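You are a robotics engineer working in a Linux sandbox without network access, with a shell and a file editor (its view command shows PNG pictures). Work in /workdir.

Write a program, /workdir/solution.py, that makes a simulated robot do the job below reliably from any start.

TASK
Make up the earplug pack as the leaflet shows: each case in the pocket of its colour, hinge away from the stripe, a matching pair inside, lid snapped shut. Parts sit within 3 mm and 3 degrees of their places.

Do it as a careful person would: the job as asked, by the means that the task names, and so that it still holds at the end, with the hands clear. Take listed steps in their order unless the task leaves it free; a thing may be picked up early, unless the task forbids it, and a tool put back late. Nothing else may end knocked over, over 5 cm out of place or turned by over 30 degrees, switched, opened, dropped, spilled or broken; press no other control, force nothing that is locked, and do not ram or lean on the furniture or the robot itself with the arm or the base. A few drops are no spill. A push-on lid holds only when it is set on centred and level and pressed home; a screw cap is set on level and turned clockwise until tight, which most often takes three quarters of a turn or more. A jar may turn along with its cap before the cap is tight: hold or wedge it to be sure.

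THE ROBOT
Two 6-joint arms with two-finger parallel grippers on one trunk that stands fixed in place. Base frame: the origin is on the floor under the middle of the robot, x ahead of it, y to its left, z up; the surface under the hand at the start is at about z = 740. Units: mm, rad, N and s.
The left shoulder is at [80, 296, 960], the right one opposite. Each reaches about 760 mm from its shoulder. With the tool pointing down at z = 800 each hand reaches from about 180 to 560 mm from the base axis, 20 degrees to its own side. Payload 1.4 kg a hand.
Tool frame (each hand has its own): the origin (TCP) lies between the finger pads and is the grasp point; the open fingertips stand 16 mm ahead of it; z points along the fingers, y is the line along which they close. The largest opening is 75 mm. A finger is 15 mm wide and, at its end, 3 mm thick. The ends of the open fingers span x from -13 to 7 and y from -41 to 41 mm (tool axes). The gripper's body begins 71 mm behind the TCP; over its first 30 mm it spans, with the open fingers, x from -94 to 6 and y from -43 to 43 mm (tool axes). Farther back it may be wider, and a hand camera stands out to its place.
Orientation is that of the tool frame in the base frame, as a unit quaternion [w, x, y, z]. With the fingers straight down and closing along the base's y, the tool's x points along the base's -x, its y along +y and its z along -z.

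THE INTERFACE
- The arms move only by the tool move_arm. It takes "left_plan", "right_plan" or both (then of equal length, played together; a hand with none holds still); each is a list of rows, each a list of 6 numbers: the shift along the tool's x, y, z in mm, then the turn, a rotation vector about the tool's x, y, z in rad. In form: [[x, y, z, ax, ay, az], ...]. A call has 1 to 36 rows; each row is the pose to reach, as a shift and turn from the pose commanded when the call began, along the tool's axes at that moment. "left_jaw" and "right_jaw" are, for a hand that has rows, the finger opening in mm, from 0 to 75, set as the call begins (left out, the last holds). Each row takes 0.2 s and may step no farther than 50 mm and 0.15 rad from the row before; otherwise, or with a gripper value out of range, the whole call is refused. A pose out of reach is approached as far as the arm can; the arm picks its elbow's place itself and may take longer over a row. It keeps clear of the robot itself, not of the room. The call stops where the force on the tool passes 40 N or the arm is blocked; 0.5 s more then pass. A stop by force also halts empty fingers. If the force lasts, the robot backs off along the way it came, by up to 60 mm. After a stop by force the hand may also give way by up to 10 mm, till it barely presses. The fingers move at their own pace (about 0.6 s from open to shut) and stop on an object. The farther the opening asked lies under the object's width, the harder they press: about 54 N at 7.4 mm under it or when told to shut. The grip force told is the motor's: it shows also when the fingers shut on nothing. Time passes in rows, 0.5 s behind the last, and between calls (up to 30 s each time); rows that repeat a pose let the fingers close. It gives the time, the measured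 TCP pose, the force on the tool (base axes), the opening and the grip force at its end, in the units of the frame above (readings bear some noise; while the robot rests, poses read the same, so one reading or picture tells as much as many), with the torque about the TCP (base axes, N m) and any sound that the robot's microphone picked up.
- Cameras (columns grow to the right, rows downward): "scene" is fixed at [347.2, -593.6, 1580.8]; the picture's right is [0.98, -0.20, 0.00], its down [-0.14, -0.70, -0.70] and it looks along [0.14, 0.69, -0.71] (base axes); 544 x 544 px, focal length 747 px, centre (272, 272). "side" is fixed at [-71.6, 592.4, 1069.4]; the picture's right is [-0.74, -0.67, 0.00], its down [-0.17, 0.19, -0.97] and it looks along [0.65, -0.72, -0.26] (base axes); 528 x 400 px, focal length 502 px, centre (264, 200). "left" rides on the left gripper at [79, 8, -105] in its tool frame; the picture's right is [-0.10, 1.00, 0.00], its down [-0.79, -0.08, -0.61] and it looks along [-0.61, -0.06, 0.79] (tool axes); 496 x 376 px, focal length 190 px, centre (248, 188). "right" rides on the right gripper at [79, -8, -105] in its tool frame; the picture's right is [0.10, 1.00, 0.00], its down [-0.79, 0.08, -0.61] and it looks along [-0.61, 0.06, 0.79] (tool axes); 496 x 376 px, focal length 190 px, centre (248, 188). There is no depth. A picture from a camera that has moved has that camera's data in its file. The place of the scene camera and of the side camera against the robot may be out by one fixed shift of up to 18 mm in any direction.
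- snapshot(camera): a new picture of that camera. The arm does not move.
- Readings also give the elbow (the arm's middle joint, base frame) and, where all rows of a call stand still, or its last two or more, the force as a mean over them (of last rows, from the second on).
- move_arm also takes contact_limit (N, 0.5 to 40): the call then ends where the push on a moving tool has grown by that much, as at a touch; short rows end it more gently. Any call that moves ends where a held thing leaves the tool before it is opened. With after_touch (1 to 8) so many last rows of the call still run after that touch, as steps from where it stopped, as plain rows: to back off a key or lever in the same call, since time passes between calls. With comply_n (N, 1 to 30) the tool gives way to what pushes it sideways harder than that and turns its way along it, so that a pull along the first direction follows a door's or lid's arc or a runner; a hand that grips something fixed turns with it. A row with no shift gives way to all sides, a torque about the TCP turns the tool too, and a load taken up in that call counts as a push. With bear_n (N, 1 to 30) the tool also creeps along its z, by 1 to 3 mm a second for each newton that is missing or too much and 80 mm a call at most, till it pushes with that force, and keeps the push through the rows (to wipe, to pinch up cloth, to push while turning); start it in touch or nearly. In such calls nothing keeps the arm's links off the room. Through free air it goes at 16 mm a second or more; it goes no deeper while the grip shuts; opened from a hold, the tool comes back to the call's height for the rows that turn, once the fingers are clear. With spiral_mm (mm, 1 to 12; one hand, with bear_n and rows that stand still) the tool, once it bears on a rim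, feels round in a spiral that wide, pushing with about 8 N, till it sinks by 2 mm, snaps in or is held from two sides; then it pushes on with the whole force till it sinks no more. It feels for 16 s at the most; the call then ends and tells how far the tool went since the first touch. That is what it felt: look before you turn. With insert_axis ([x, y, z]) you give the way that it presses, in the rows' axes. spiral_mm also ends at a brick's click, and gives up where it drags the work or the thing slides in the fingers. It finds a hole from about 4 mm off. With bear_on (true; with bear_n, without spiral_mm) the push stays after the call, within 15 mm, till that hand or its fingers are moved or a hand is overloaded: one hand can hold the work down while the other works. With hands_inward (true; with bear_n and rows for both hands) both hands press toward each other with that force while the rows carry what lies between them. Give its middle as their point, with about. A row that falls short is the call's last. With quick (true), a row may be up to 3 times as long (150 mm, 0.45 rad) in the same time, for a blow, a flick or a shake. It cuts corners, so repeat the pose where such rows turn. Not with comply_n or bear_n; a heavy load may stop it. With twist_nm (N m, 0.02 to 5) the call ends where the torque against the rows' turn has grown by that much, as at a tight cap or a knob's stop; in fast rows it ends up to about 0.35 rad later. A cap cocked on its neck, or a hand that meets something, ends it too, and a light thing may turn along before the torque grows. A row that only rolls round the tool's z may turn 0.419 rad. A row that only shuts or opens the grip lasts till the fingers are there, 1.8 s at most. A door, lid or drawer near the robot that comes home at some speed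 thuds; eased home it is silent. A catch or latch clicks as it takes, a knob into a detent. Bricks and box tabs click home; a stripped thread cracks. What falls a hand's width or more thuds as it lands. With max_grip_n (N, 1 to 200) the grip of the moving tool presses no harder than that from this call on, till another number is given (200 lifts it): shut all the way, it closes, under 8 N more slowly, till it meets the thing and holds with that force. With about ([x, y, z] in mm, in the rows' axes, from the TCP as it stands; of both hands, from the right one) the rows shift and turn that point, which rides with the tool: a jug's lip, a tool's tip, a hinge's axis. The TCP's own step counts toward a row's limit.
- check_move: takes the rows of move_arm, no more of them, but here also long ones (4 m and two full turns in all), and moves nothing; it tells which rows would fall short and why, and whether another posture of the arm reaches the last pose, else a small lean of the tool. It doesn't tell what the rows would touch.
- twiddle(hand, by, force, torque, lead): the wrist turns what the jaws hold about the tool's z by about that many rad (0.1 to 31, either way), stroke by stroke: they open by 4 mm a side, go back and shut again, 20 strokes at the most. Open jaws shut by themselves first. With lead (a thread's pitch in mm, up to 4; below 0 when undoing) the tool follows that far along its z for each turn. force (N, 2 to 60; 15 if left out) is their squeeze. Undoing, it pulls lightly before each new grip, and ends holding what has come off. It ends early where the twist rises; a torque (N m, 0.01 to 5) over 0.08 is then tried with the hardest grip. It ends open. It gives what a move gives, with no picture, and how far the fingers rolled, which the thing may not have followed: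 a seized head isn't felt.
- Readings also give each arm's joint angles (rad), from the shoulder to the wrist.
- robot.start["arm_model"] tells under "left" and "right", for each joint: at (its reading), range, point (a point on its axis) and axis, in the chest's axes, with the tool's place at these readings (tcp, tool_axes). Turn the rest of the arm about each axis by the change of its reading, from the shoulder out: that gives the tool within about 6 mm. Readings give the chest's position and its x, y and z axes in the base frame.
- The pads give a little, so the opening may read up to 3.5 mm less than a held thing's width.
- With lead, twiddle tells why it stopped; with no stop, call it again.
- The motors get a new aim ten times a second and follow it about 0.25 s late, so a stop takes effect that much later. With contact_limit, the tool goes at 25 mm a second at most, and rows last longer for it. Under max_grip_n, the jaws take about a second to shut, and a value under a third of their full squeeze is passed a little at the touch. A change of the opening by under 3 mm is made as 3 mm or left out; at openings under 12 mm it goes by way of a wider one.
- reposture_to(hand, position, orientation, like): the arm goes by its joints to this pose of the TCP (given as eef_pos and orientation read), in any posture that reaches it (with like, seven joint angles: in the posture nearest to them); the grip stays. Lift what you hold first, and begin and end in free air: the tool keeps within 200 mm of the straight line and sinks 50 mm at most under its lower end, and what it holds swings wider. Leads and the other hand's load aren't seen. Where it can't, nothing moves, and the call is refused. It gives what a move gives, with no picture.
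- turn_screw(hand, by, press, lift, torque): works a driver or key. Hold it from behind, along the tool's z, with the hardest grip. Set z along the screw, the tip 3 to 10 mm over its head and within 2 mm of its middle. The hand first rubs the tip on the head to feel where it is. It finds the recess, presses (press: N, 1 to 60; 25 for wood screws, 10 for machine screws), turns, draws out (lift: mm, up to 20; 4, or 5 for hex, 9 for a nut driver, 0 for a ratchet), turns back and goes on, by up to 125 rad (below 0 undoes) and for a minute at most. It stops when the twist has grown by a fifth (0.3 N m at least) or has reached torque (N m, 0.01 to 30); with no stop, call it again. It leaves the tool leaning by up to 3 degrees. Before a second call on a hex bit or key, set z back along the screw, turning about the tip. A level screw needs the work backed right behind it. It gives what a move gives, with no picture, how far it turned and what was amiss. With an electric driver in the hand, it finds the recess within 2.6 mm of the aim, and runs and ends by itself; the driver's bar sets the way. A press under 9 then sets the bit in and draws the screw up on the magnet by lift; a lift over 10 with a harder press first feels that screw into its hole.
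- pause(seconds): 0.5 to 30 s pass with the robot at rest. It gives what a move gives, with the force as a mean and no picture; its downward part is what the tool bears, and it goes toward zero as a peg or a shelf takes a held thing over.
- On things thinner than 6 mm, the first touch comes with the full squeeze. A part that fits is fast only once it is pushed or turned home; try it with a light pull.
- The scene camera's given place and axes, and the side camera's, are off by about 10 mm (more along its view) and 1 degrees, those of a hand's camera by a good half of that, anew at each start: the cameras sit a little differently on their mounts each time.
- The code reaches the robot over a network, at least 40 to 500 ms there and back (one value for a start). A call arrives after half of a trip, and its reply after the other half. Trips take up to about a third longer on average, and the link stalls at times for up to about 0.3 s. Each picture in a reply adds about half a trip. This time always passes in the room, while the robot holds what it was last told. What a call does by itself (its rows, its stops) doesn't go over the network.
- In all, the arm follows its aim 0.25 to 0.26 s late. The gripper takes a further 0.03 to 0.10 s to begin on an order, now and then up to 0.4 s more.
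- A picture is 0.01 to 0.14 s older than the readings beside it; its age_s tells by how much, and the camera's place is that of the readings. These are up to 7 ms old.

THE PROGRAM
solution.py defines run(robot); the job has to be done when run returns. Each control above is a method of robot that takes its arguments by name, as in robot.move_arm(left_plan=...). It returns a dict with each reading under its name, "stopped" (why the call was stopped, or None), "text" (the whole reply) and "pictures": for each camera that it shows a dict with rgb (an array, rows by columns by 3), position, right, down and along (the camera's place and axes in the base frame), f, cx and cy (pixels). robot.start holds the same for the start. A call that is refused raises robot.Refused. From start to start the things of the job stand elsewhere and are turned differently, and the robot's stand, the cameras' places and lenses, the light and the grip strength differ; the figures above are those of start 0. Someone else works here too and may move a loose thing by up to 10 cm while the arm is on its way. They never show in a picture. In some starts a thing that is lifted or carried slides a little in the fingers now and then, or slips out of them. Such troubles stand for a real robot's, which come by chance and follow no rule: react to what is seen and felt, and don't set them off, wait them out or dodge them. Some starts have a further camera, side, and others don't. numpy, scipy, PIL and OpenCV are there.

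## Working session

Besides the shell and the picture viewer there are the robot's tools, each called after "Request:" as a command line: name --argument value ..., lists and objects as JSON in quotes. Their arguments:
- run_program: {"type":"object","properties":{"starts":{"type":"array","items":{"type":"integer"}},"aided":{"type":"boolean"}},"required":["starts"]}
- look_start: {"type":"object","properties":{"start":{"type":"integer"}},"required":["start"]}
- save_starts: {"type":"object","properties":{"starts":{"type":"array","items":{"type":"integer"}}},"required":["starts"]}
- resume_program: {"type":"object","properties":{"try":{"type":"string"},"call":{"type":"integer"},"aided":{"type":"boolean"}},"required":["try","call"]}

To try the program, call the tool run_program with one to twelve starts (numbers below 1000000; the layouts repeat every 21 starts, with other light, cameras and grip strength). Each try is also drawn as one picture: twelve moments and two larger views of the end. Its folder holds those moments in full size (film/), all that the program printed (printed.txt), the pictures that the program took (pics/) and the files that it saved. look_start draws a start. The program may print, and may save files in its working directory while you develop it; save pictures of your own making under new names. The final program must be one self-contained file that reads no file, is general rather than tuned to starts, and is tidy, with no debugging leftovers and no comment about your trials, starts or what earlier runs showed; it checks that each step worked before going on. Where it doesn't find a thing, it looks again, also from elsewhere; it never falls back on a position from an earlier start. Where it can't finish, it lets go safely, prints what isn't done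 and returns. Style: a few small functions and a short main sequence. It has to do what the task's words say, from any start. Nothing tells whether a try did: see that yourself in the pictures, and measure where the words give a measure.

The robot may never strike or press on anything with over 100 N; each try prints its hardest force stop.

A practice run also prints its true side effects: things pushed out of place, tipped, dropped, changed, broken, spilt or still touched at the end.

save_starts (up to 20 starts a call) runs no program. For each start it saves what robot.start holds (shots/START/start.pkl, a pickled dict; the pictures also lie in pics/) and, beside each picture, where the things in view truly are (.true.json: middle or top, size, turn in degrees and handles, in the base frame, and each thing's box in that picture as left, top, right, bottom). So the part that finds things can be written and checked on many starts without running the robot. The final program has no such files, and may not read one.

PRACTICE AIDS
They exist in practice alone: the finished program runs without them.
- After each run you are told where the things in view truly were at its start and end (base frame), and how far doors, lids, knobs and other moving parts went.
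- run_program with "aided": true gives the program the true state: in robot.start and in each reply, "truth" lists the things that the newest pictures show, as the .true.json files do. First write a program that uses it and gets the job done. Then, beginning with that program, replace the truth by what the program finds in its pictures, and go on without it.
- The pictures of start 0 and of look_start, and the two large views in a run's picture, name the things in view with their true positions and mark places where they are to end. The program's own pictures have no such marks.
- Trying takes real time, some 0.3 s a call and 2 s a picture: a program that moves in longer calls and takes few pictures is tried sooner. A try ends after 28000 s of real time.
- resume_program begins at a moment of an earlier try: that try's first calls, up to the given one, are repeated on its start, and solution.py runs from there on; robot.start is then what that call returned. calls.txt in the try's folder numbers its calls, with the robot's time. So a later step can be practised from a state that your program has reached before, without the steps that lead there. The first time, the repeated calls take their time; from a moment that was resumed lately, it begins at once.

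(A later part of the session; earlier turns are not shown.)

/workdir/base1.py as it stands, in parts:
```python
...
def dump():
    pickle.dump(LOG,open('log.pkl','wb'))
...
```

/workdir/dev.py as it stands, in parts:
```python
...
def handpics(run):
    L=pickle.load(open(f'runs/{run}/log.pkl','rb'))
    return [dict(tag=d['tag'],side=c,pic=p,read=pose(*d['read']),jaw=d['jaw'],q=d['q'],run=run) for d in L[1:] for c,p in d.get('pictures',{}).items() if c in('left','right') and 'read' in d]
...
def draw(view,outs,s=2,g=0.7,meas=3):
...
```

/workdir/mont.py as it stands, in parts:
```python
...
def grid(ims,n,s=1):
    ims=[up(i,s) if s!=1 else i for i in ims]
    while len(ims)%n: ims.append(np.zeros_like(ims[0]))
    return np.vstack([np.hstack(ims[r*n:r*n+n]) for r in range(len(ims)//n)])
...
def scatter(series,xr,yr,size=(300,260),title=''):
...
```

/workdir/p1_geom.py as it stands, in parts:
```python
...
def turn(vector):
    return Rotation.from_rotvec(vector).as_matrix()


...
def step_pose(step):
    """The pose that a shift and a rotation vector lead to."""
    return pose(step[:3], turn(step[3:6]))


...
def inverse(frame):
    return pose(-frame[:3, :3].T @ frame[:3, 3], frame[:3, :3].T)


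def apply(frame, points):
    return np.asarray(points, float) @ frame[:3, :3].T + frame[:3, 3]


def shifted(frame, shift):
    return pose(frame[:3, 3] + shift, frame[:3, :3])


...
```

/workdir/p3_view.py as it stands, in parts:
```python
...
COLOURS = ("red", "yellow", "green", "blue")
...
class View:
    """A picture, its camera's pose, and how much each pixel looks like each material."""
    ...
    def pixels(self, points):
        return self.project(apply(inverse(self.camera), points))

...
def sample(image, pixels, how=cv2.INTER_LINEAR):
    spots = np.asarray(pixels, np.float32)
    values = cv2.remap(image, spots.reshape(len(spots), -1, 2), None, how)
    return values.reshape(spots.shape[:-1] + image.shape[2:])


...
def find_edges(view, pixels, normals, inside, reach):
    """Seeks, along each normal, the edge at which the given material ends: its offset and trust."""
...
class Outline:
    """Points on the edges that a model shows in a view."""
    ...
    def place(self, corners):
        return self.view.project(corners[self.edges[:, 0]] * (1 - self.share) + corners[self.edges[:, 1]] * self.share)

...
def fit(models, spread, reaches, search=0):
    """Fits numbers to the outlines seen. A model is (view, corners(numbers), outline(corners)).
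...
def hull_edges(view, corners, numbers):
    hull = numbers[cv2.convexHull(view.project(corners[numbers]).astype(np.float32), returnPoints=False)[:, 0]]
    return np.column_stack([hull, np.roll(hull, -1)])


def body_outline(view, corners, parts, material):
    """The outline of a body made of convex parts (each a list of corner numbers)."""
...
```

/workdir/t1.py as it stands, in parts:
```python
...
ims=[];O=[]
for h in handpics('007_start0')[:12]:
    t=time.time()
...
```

View /workdir/v/a.png

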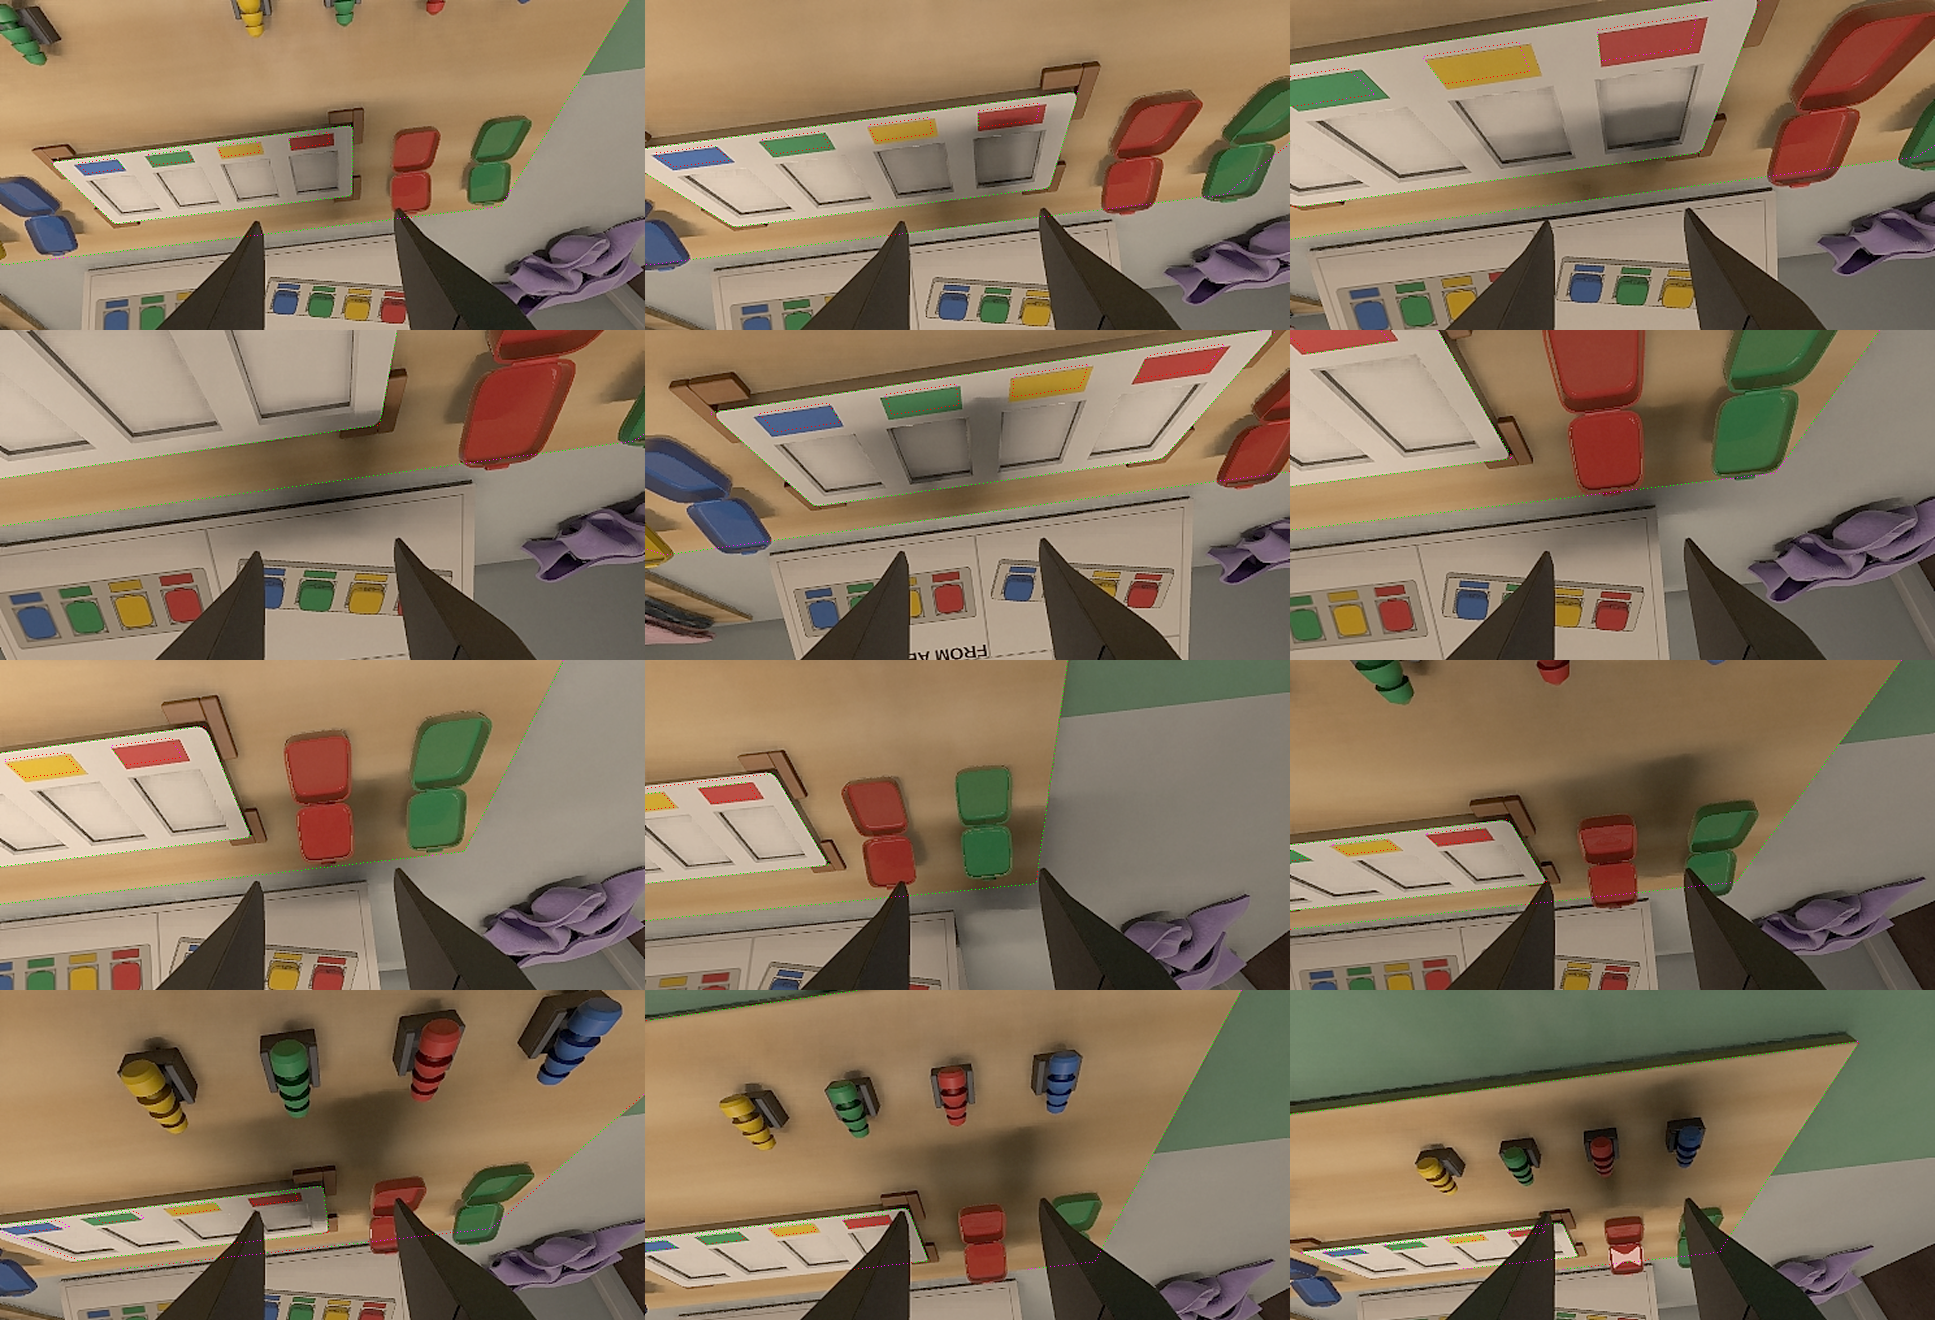

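View /workdir/v/b.png

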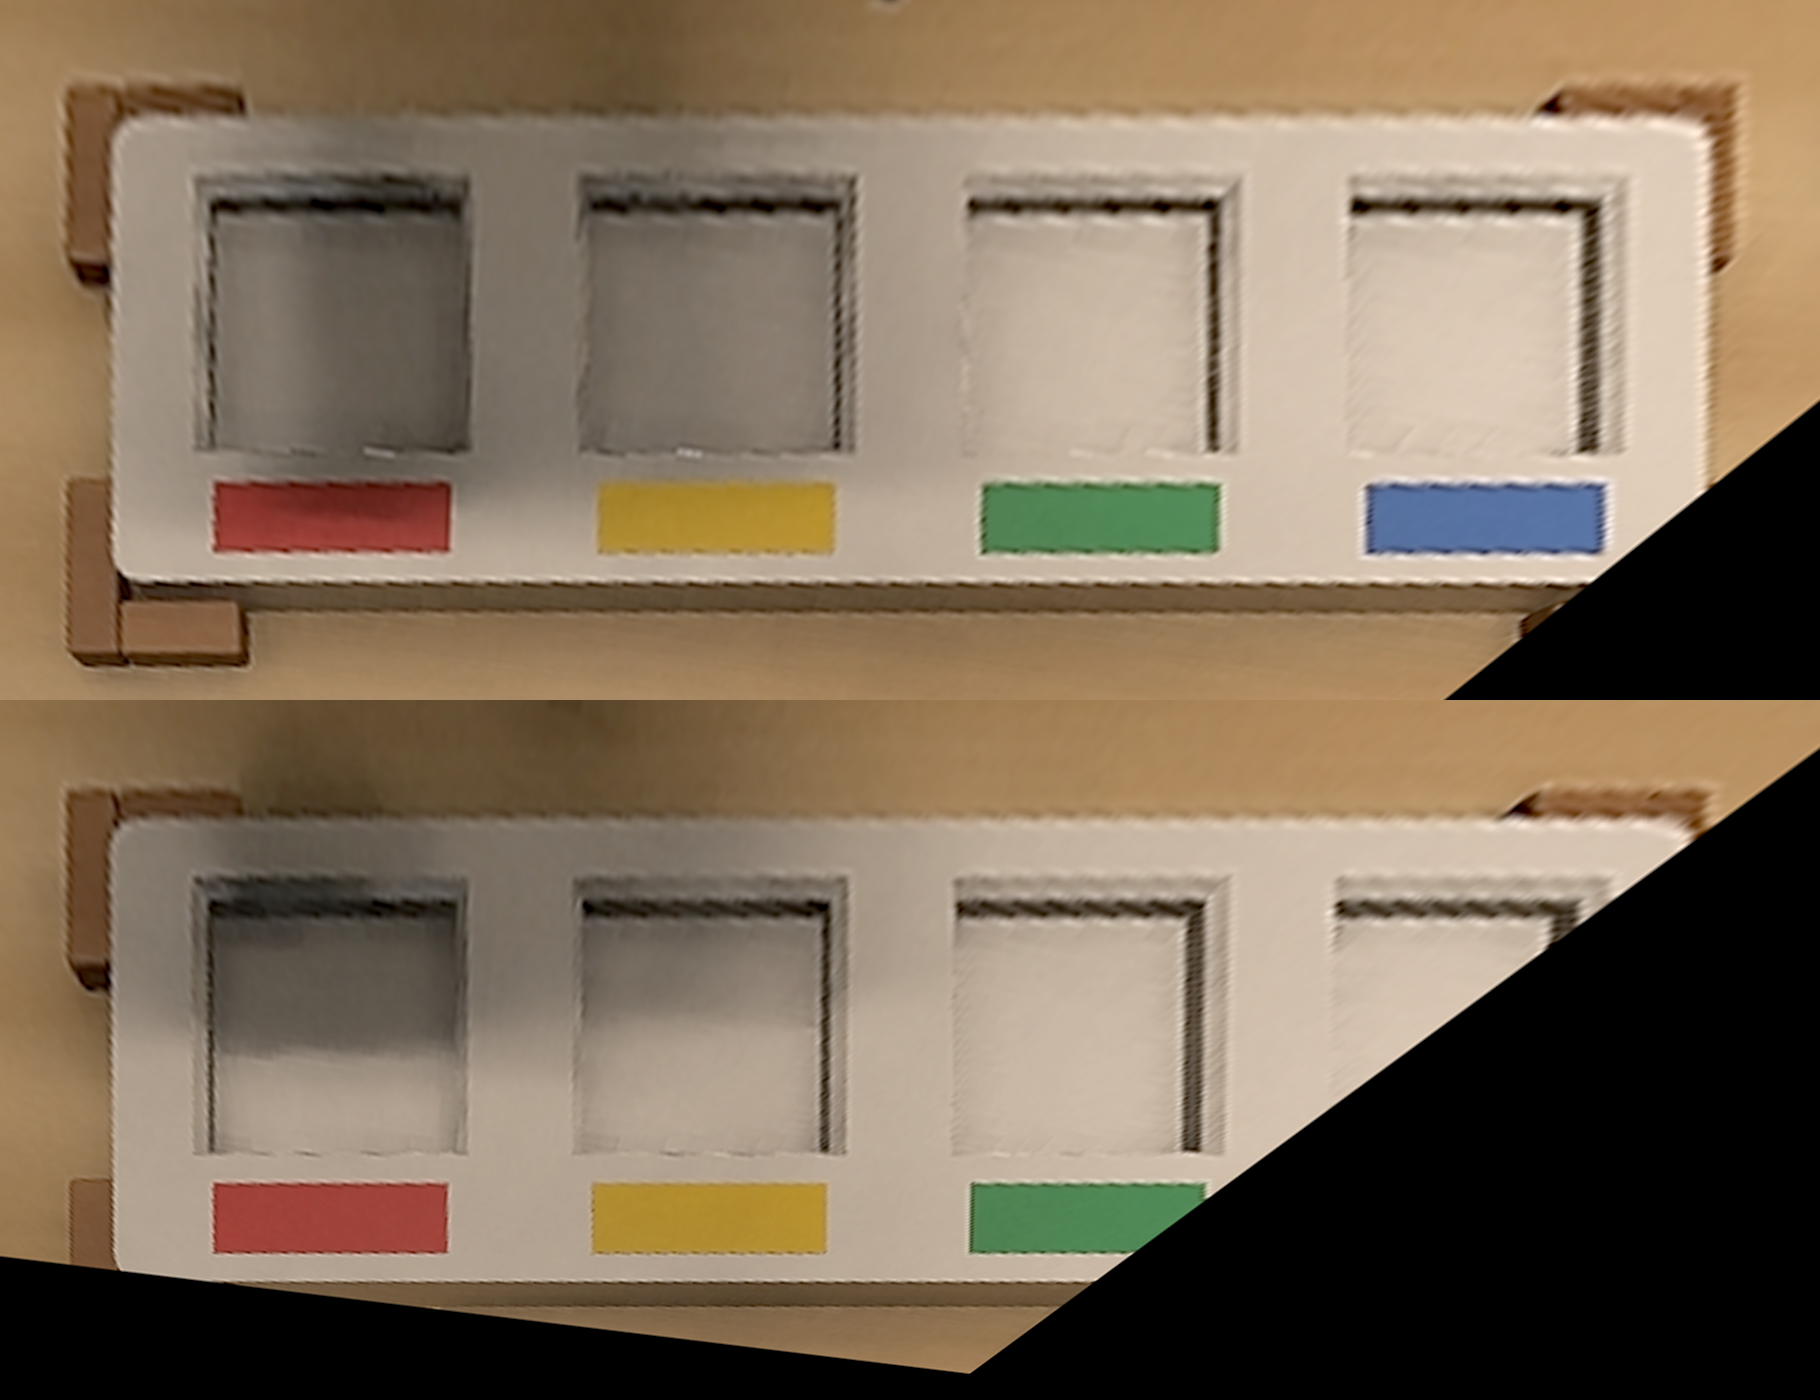

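```bash
cd /workdir; cat >> dev.py <<'EOF'
def rect(x0,x1,y0,y1,z,n=(1,1)):
    c=np.array([[x0,y0,z],[x0,y1,z],[x1,y1,z],[x1,y0,z]],float)
    return np.vstack([np.linspace(c[i],c[(i+1)%4],n[i%2],endpoint=False) for i in range(4)])
def rrect(hx,hy,r,z,n=4):
    out=[]
    for k,(sx,sy) in enumerate([(-1,-1),(-1,1),(1,1),(1,-1)]):
        a=np.radians(270-90*k-np.linspace(0,90,n))
        out.append(np.c_[sx*(hx-r)+r*np.cos(a),sy*(hy-r)+r*np.sin(a),np.full(n,z)])
    return np.vstack(out)
def ba(items,g0,gs,iters=(3,2,2,2),names=None):
    """items: list of dict(models=[(view,corners(x,g),outline(c))], x, spread)"""
    g=np.array(g0,float);gs=np.array(gs,float);G=len(g)
    for reach in iters:
        lin=[]
        for it in items:
            A=[];B=[];D=[];T=[]
            for v,cor,ol in it['models']:
                o=ol(cor(it['x'],g))
                if len(o.pixels)<4: continue
                d,t=find_edges(v,o.pixels,o.normals,o.inside,reach)
                sp=np.array(it['spread'],float)
                A.append(np.array([((o.place(cor(it['x']+e,g))-o.pixels)*o.normals).sum(1) for e in np.diag(sp*.01)]).reshape(len(sp),len(d)).T/(sp*.01))
                B.append(np.array([((o.place(cor(it['x'],g+e))-o.pixels)*o.normals).sum(1) for e in np.diag(gs*.01)]).T/(gs*.01))
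                D.append(d);T.append(t)
            lin.append((np.vstack(A),np.vstack(B),np.concatenate(D),np.concatenate(T)) if D else None)
        dg=np.zeros(G);dx=[np.zeros(len(it['x'])) for it in items]
        for wid in (4,2,1,1):
            S=np.diag(gs**-2.);r=-(g-g0)/gs**2;keep=[];res=[]
            for it,l,x in zip(items,lin,dx):
                if l is None: keep.append(None);continue
                A,B,d,t=l;m=d-A@x-B@dg;w=t/(1+(m/(.5*wid))**2)**2;sp=np.array(it['spread'],float)
                Hi=np.linalg.inv(A.T*w@A+np.diag(sp**-2.));C=A.T*w@B;b=A.T*w@d-it['x']/sp**2
                S+=B.T*w@B-C.T@Hi@C;r+=B.T*w@d-C.T@Hi@b;keep.append((Hi,C,b));res.append(m[t>.3])
            dg=np.linalg.solve(S,r);dx=[k[0]@(k[2]-k[1]@dg) if k else x for k,x in zip(keep,dx)]
        g+=dg
        for it,x in zip(items,dx): it['x']=it['x']+x
    res=np.concatenate(res);sd=np.sqrt(np.diag(np.linalg.inv(S)))
    print('median |res|',np.median(abs(res)),'inl',np.mean(abs(res)<1),len(res))
    print(' '.join(f'{n}={a:.2f}({b:.2f})' for n,a,b in zip(names or range(G),g,sd)))
    return g
EOF
cat > t2.py <<'EOF'
from dev import *
names='tx ty thx thy tz tr s0 s1 shy pitch sz b0 b1 bhy bh bx by bp f cx cy'.split()
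g0=np.array([30,0,33,114,8,4,1,11,17,55,8.1,-8,5,8.5,10,-72,60,48,1,0,0.]);gs=np.array([1,1,1,1,1,2,1,1,1,1,.5,3,3,3,3,.001,1,1,.0001,.001,.001])
def fixture(g):
    G=dict(zip(names,g))
    L=[(rect(-110,110,-280,280,0,(14,6)),'wood'),(rrect(G['thx'],G['thy'],G['tr'],G['tz'])+[G['tx'],G['ty'],0],'white')]
    t=L[1][0];L[1]=(np.vstack([t[:4],np.linspace(t[3],t[4],7)[1:-1],t[4:12],np.linspace(t[11],t[12],7)[1:-1],t[12:]]),'white')
    L+=[(rect(G['s0'],G['s1'],k*G['pitch']-G['shy'],k*G['pitch']+G['shy'],G['sz'])+[0,G['ty'],0],'paint') for k in(-1.5,-.5,.5,1.5)]
    S=[np.vstack([rect(G['b0'],G['b1'],-G['bhy'],G['bhy'],z) for z in(0,G['bh'])])+[G['bx'],s*(G['by']+k*G['bp']),0] for s in(-1,1) for k in range(4)]
    return L,S
L,S=fixture(g0);E=[];I=[];k=0
for l,m in L:
    i=np.arange(len(l));E.append(np.c_[k+i,k+np.roll(i,-1)]);I+=[m]*len(l);k+=len(l)
E=np.vstack(E);I=np.array(I);parts=[k+8*j+np.arange(8) for j in range(8)]
def pts(g):
    L,S=fixture(g);return np.vstack([l for l,_ in L]+S)
def outl(v,c):
    H=[hull_edges(v,c,p)[:,::-1] for p in parts if c[p,2].min()>20]
    e=np.vstack([E]+H);return Outline(v,c,e,np.r_[I,np.full(len(e)-len(E),'wood')])
if __name__=='__main__':
  items=[];H=[]
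  for run in('007_start0','007_start18'):
    for h in handpics(run):
        if h['tag'][0]=='l': continue
        v=View(h['pic']);v.camera=shifted(v.camera,[-510,-80,-751]);v.hidden[250:]=1
        C=pts(g0)
        x,sh,cov=fit([(v,lambda x:apply(inverse(v.camera@step_pose(x)),C),lambda c:outl(v,c))],[10,10,10,.06,.06,.06],[10,6,3,2],search=30)
        def cor(x,g,v=v):
            c=apply(inverse(v.camera@step_pose(x)),pts(g));c[:,:2]=c[:,:2]*g[-3]+c[:,2:]*g[-2:]/190;return c
        items.append(dict(models=[(v,cor,lambda c,v=v:outl(v,c))],x=x,spread=[10,10,10,.06,.06,.06],h=h,sh=sh))
  print([(it['h']['tag'],round(it['sh'],2)) for it in items if it['sh']<.55])
  good=[it for it in items if it['sh']>.4]
  g=ba(good,g0,gs,names=names)
  out=[]
  for it in good:
    v,cor,ol=it['models'][0];h=it['h'];h['cam']=v.camera@step_pose(it['x']);out.append(h)
  pickle.dump(out,open('cams.pkl','wb'))
  gs[-3:]=[.02,2,2];ba(good,g0,gs,names=names);print(repr(g))
  cv2.imwrite('v/a.png',grid([draw(it['models'][0][0],[it['models'][0][2](it['models'][0][1](it['x'],g))],s=2)[:440] for it in good if it['h']['tag'] in('p0','s5','p2') ],2))
EOF
python3 t2.py
```

```text
[('t4', 0.33), ('c2', 0.51), ('c3', 0.52), ('s8', 0.27), ('j55', 0.48), ('j40', 0.5), ('j12', 0.5), ('j0', 0.48)]
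median |res| 0.11904122868177414 inl 0.9680080539164966 35759
tx=30.38(0.06) ty=-0.10(0.04) thx=33.46(0.02) thy=114.72(0.06) tz=7.93(0.06) tr=4.26(0.12) s0=1.14(0.06) s1=11.11(0.06) shy=17.03(0.03) pitch=55.25(0.04) sz=8.05(0.07) b0=-9.55(0.03) b1=4.08(0.04) bhy=9.35(0.02) bh=10.88(0.08) bx=-72.00(0.00) by=60.22(0.05) bp=48.20(0.02) f=1.00(0.00) cx=0.00(0.00) cy=-0.00(0.00)
median |res| 0.11898534223570817 inl 0.9682166638688378 35742
tx=30.39(0.07) ty=-0.13(0.05) thx=33.46(0.02) thy=114.74(0.06) tz=7.91(0.07) tr=4.26(0.13) s0=1.16(0.07) s1=11.13(0.07) shy=17.03(0.03) pitch=55.26(0.04) sz=8.04(0.07) b0=-9.55(0.03) b1=4.09(0.04) bhy=9.35(0.02) bh=10.88(0.08) bx=-72.00(0.00) by=60.22(0.05) bp=48.19(0.02) f=1.00(0.00) cx=0.13(0.10) cy=-0.16(0.40)
array([ 30.38,  -0.1 ,  33.46, 114.72,   7.93,   4.26,   1.14,  11.11,  17.03,  55.25,   8.05,  -9.55,   4.08,   9.35,  10.88, -72.  ,  60.22,  48.2 ,   1.  ,   0.  ,  -0.  ])
```

View /workdir/v/a.png

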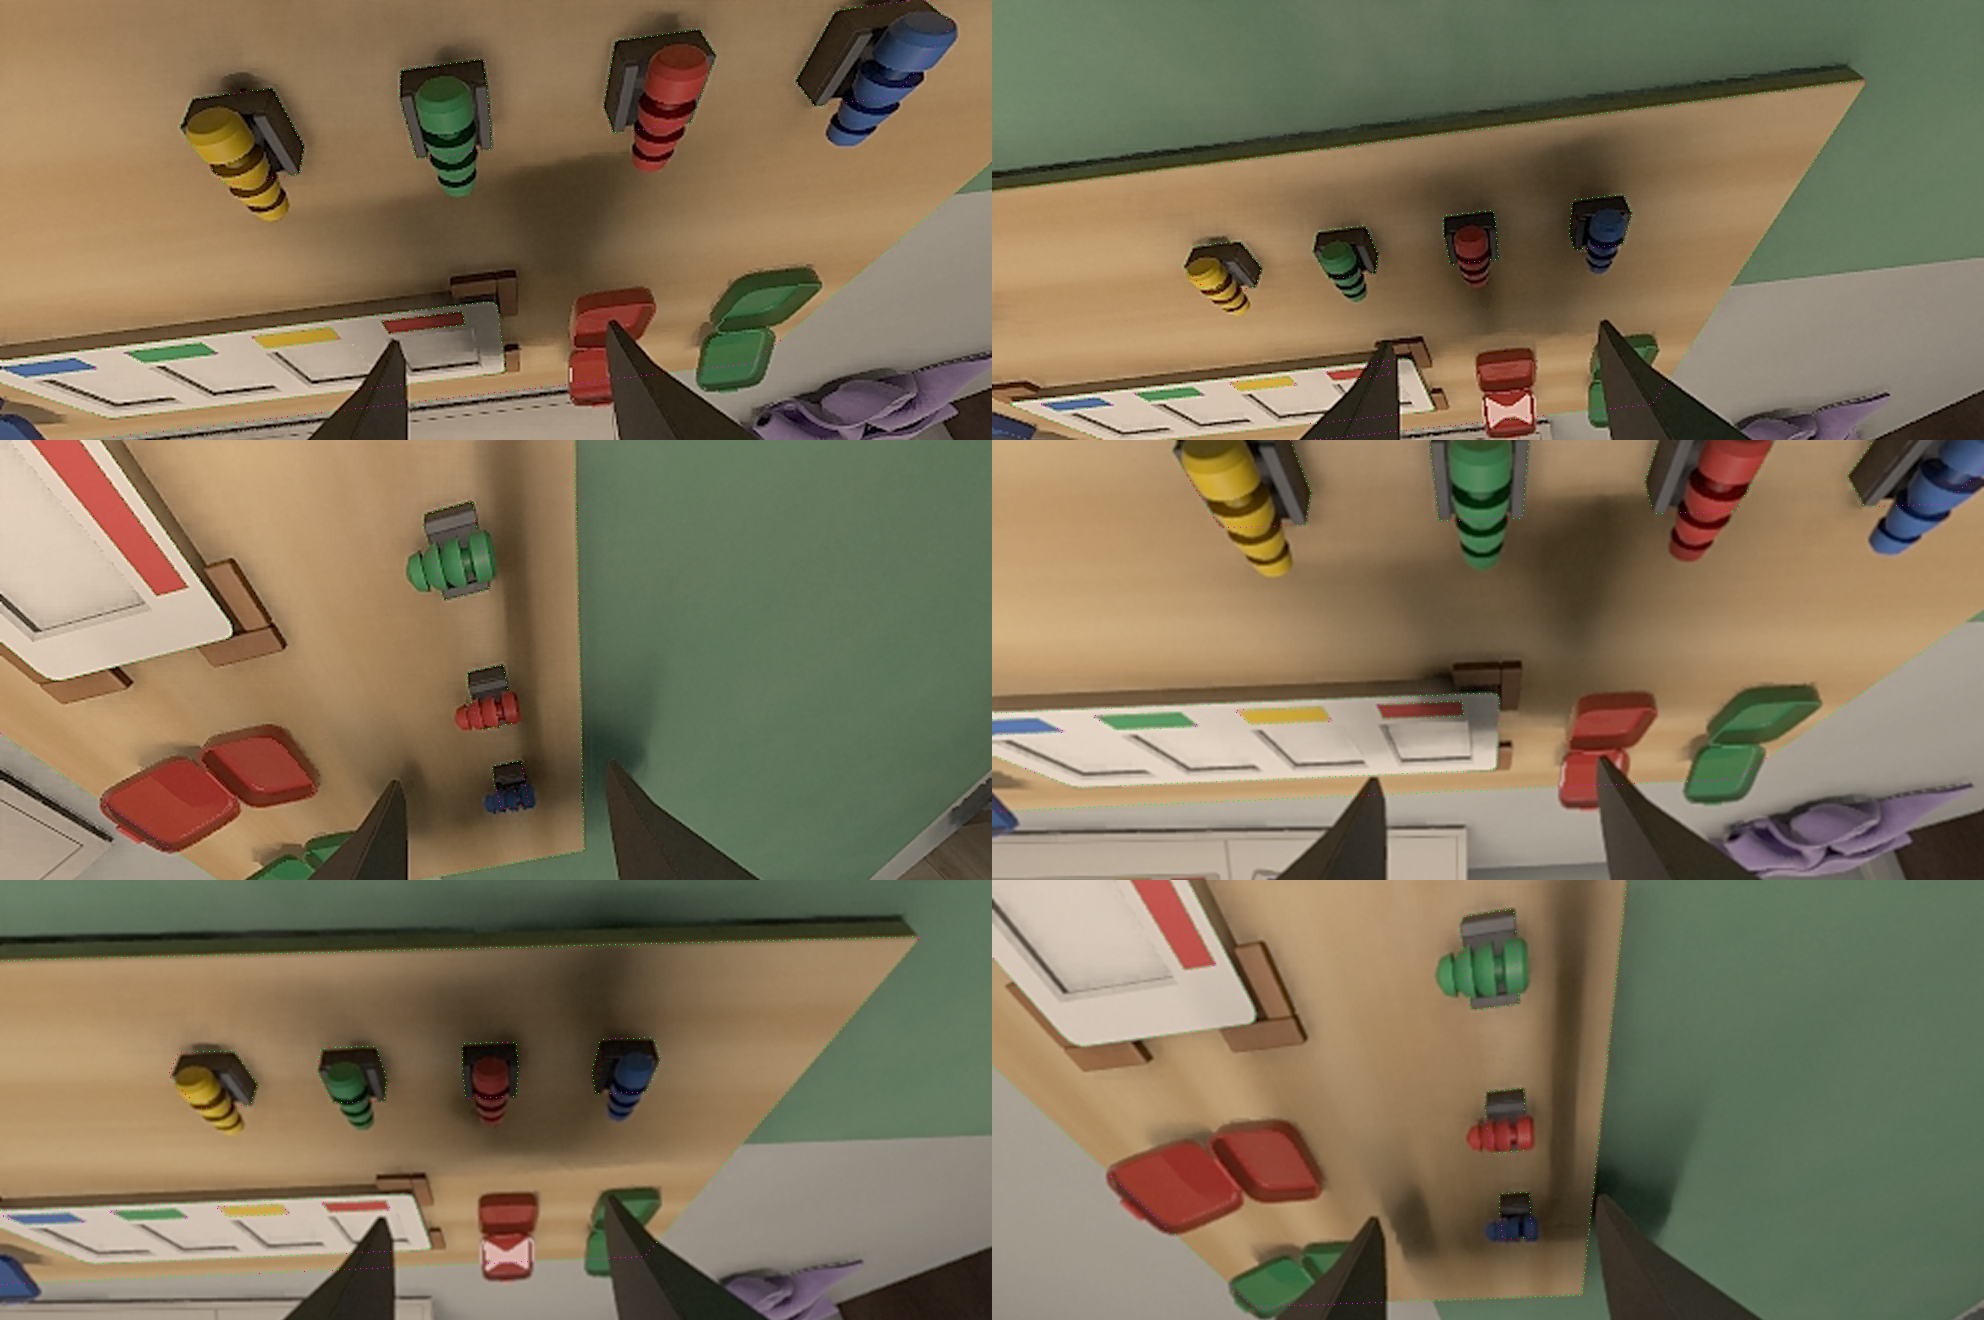

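```bash
cd /workdir; sed -i "s/ by bp f cx cy'/ by bp bhx bhyy f cx cy'/; s/g0=np.array.*/g0=np.array([30,0,33.3,114.2,8,4.2,1,11,17,55,8.05,-9.5,4,9.3,10.9,-72,60,48,109.6,279,1,0,0.]);gs=np.array([1,.001,1,1,1,2,1,1,1,.001,.5,3,3,3,3,1,.001,.001,1,1,.0001,.001,.001]);gs[0]=.001/; s/rect(-110,110,-280,280,0/rect(-G['bhx'],G['bhx'],-G['bhyy'],G['bhyy'],0/; s/\[10,6,3,2\],search/[14,10,8,6,3,2],search/" t2.py; sed -i "s/G\['bx'\],s\*/-72,s*/; s/rect(-G\['bhx'\],G\['bhx'\],/rect(-G['bhx']+G['bx']+72,G['bhx']+G['bx']+72,/" t2.py; python3 t2.py | head -3
cat > t3.py <<'EOF'
from dev import *
H=pickle.load(open('cams.pkl','rb'))
names='dx hx hy r h rb lh lr hz hxx ang lhx lhy lb'.split()
g0=np.array([0,17.5,17.5,6,10.4,1,5.5,6,10.2,18,146.3,17.5,17.5,1]);gs=np.array([1,1,1,2,1,1,2,2,1,1,3,1,1,1.])
def case(g):
    G=dict(zip(names,g))
    base=np.vstack([rrect(G['hx']-G['rb'],G['hy']-G['rb'],G['r']-G['rb'],0),rrect(G['hx'],G['hy'],G['r'],1.5),rrect(G['hx'],G['hy'],G['r'],G['h'])])
    lid=np.vstack([rrect(G['lhx'],G['lhy'],G['lr'],G['h']),rrect(G['lhx'],G['lhy'],G['lr'],G['h']+G['lh']-1.5),rrect(G['lhx']-G['lb'],G['lhy']-G['lb'],G['lr']-G['lb'],G['h']+G['lh'])])
    p=np.array([G['hxx'],0,G['h']]);lid=(lid-p)@turn([0,np.radians(G['ang']),0]).T+p
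    return np.vstack([base,lid])+[G['dx'],0,0]
parts=[np.arange(48),48+np.arange(48)]
items=[]
for h in H:
    v=View(h['pic']);v.camera=h['cam'];v.hidden[190:]=1;Ci=inverse(v.camera)
    for col,y in (('red',165),('green',235),('blue',-165),('yellow',-235)):
        c=apply(Ci,[25,y,0])
        if c[2]<30 or np.linalg.norm(c)>170: continue
        items.append(dict(models=[(v,lambda x,g,Ci=Ci,y=y:apply(Ci,case(g)+[25,y,0]+x),lambda c,v=v,col=col:body_outline(v,c,parts,col))],x=np.zeros(3),spread=[.15,.15,.15],h=h,col=col))
g=ba(items,g0,gs,names=names,iters=(4,3,2,2))
ims=[]
for it in items[::4][:12]:
    v,cor,ol=it['models'][0];o=ol(cor(it['x'],g))
    if len(o.pixels)<20: continue
    c=np.clip(o.pixels.mean(0),[60,55],[436,300]).astype(int);ims.append(draw(v,[o],s=4)[4*c[1]-220:4*c[1]+220,4*c[0]-240:4*c[0]+240])
names='dz x0 r0 x1 r1 x2 r2 x3 r3 x4 r4 x5 r5 tilt'.split()
g0=np.array([14.7,-12,4.7,-10.5,5.5,-3.5,5.6,2,5.2,7,4.3,12,1.5,0]);gs=np.array([1,1,1,.01,1,.01,1,1,1,1,1,1,1,3.])
def plug(g):
    a=np.arange(16)*np.pi/8
    return np.vstack([np.c_[np.full(16,x),r*np.cos(a),r*np.sin(a)] for x,r in g[1:13].reshape(-1,2)])@turn([0,np.radians(g[-1]),0]).T+[0,0,g[0]]
items=[]
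for h in H:
    v=View(h['pic']);v.camera=h['cam'];v.hidden[190:]=1;Ci=inverse(v.camera)
    for col,y in zip('blue red green yellow green red blue yellow'.split(),(204,156,108,60,-60,-108,-156,-204)):
        c=apply(Ci,[-72,y,0])
        if c[2]<30 or np.linalg.norm(c)>170: continue
        it=dict(models=[(v,lambda x,g,Ci=Ci,y=y:apply(Ci,plug(g)+[-72,y,0]+x),lambda c,v=v,col=col:body_outline(v,c,[np.arange(96)],col))],x=np.zeros(3),spread=[.15,.15,.15],h=h,col=col)
        if len(it['models'][0][2](it['models'][0][1](it['x'],g0)).pixels)>12: items.append(it)
g=ba(items,g0,gs,names=names,iters=(3,2,2,2))
ims=ims[:8]
for it in items[::7][:4]:
    v,cor,ol=it['models'][0];o=ol(cor(it['x'],g))
    c=np.clip(o.pixels.mean(0),[30,28],[466,300]).astype(int);ims.append(draw(v,[o],s=8)[8*c[1]-220:8*c[1]+220,8*c[0]-240:8*c[0]+240])
cv2.imwrite('v/a.png',grid(ims,4))
EOF
python3 t3.py
```

```text
[('c2', 0.51)]
median |res| 0.11896432462386286 inl 0.9680288526723975 36877
tx=30.00(0.00) ty=-0.00(0.00) thx=33.24(0.03) thy=114.23(0.04) tz=7.77(0.07) tr=4.23(0.12) s0=0.94(0.04) s1=10.87(0.04) shy=16.95(0.03) pitch=55.00(0.00) sz=7.91(0.07) b0=-9.41(0.06) b1=4.16(0.06) bhy=9.31(0.02) bh=10.86(0.08) bx=-72.43(0.07) by=60.00(0.00) bp=48.00(0.00) bhx=109.30(0.07) bhyy=278.88(0.08) f=1.00(0.00) cx=-0.00(0.00) cy=0.00(0.00)
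median |res| 0.5042154893351017 inl 0.7440355843105539 2473
dx=0.14(0.08) hx=17.14(0.11) hy=17.18(0.07) r=6.71(0.30) h=10.35(0.10) rb=1.00(1.00) lh=5.46(0.38) lr=7.27(0.23) hz=10.20(1.00) hxx=17.86(0.05) ang=146.73(0.27) lhx=17.53(0.09) lhy=17.50(0.07) lb=0.90(0.20)
median |res| 0.3021069116259192 inl 0.8872672370407649 1987
dz=14.50(0.06) x0=-12.13(0.07) r0=4.31(0.15) x1=-10.50(0.01) r1=5.90(0.05) x2=-3.50(0.01) r2=5.62(0.06) x3=2.09(0.91) r3=5.24(0.12) x4=9.47(0.17) r4=4.22(0.08) x5=11.01(0.11) r5=2.70(0.17) tilt=-0.51(0.34)
```

View /workdir/v/a.png

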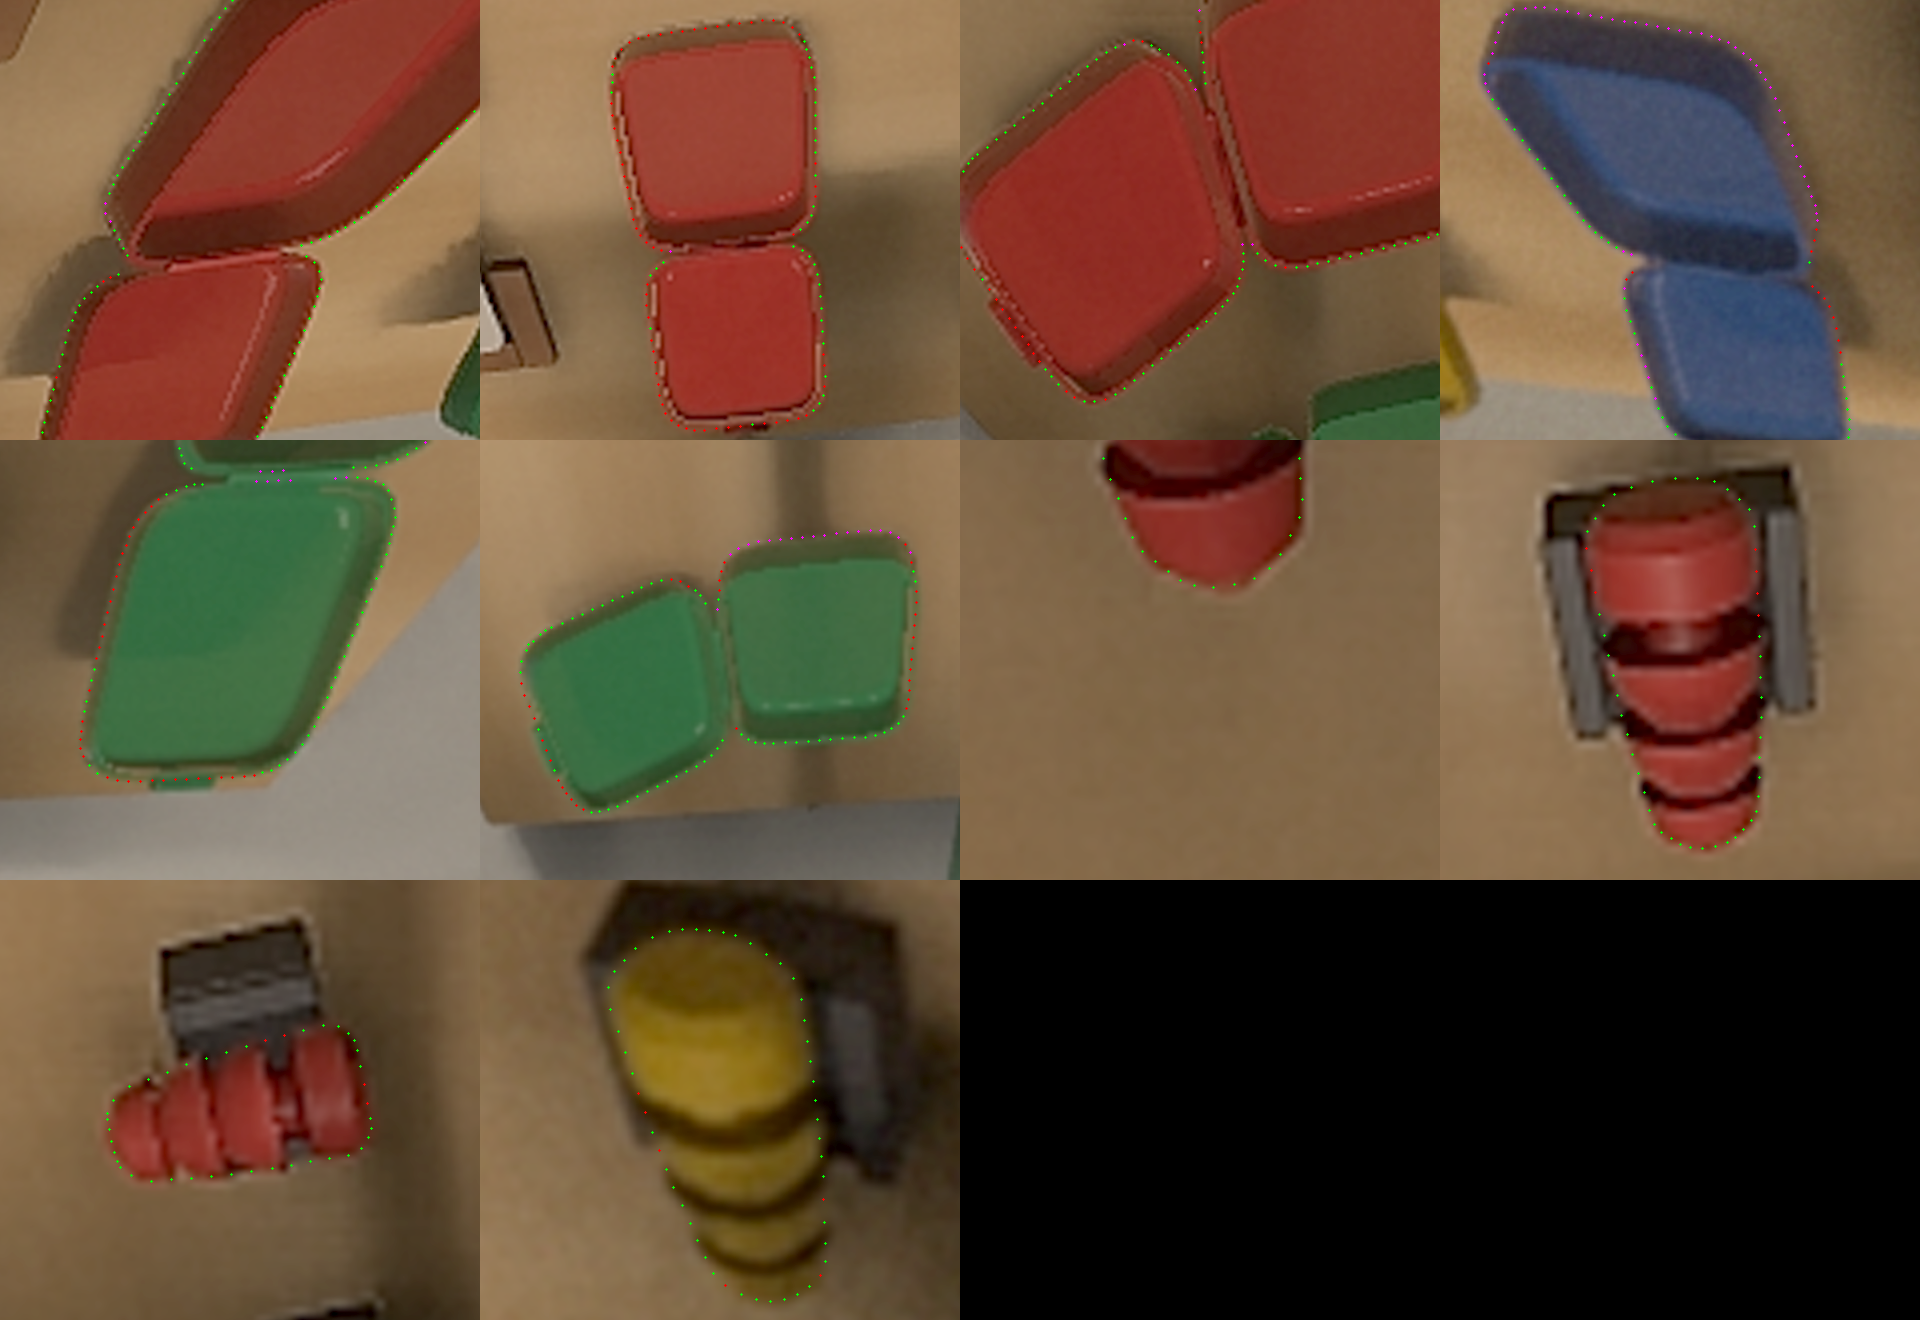

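```bash
cd /workdir
cat > t4.py <<'EOF'
exec(open('t3.py').read().split('items=[]')[0])
g0[3]=6.7;g0[7]=7
P={c:[[],[]] for c in COLOURS}
for h in H:
    v=View(h['pic']);v.camera=h['cam'];v.hidden[165:]=1;Ci=inverse(v.camera)
    soft=cv2.GaussianBlur(v.rgb,(0,0),.7)+3;ch=np.dstack([np.log(soft[...,0]/soft[...,1]),np.log(soft[...,2]/soft[...,1])])
    for col,y in (('red',165),('green',235),('blue',-165),('yellow',-235)):
        c=apply(Ci,[25,y,0])
        if c[2]<30 or np.linalg.norm(c)>220: continue
        o=body_outline(v,apply(Ci,case(g0)+[25,y,0]),parts,col)
        if len(o.pixels)<5: continue
        P[col][0].append(sample(ch,o.pixels-2*o.normals));P[col][1].append(sample(ch,o.pixels+2*o.normals))
cv2.imwrite('v/a.png',grid([scatter([np.vstack(P[c][k])[::2].T for k in(0,1)],(-1,1.5),(-2,.7),(480,480),c) for c in COLOURS],4))
EOF
python3 t4.py
```

```text
(no output)
```

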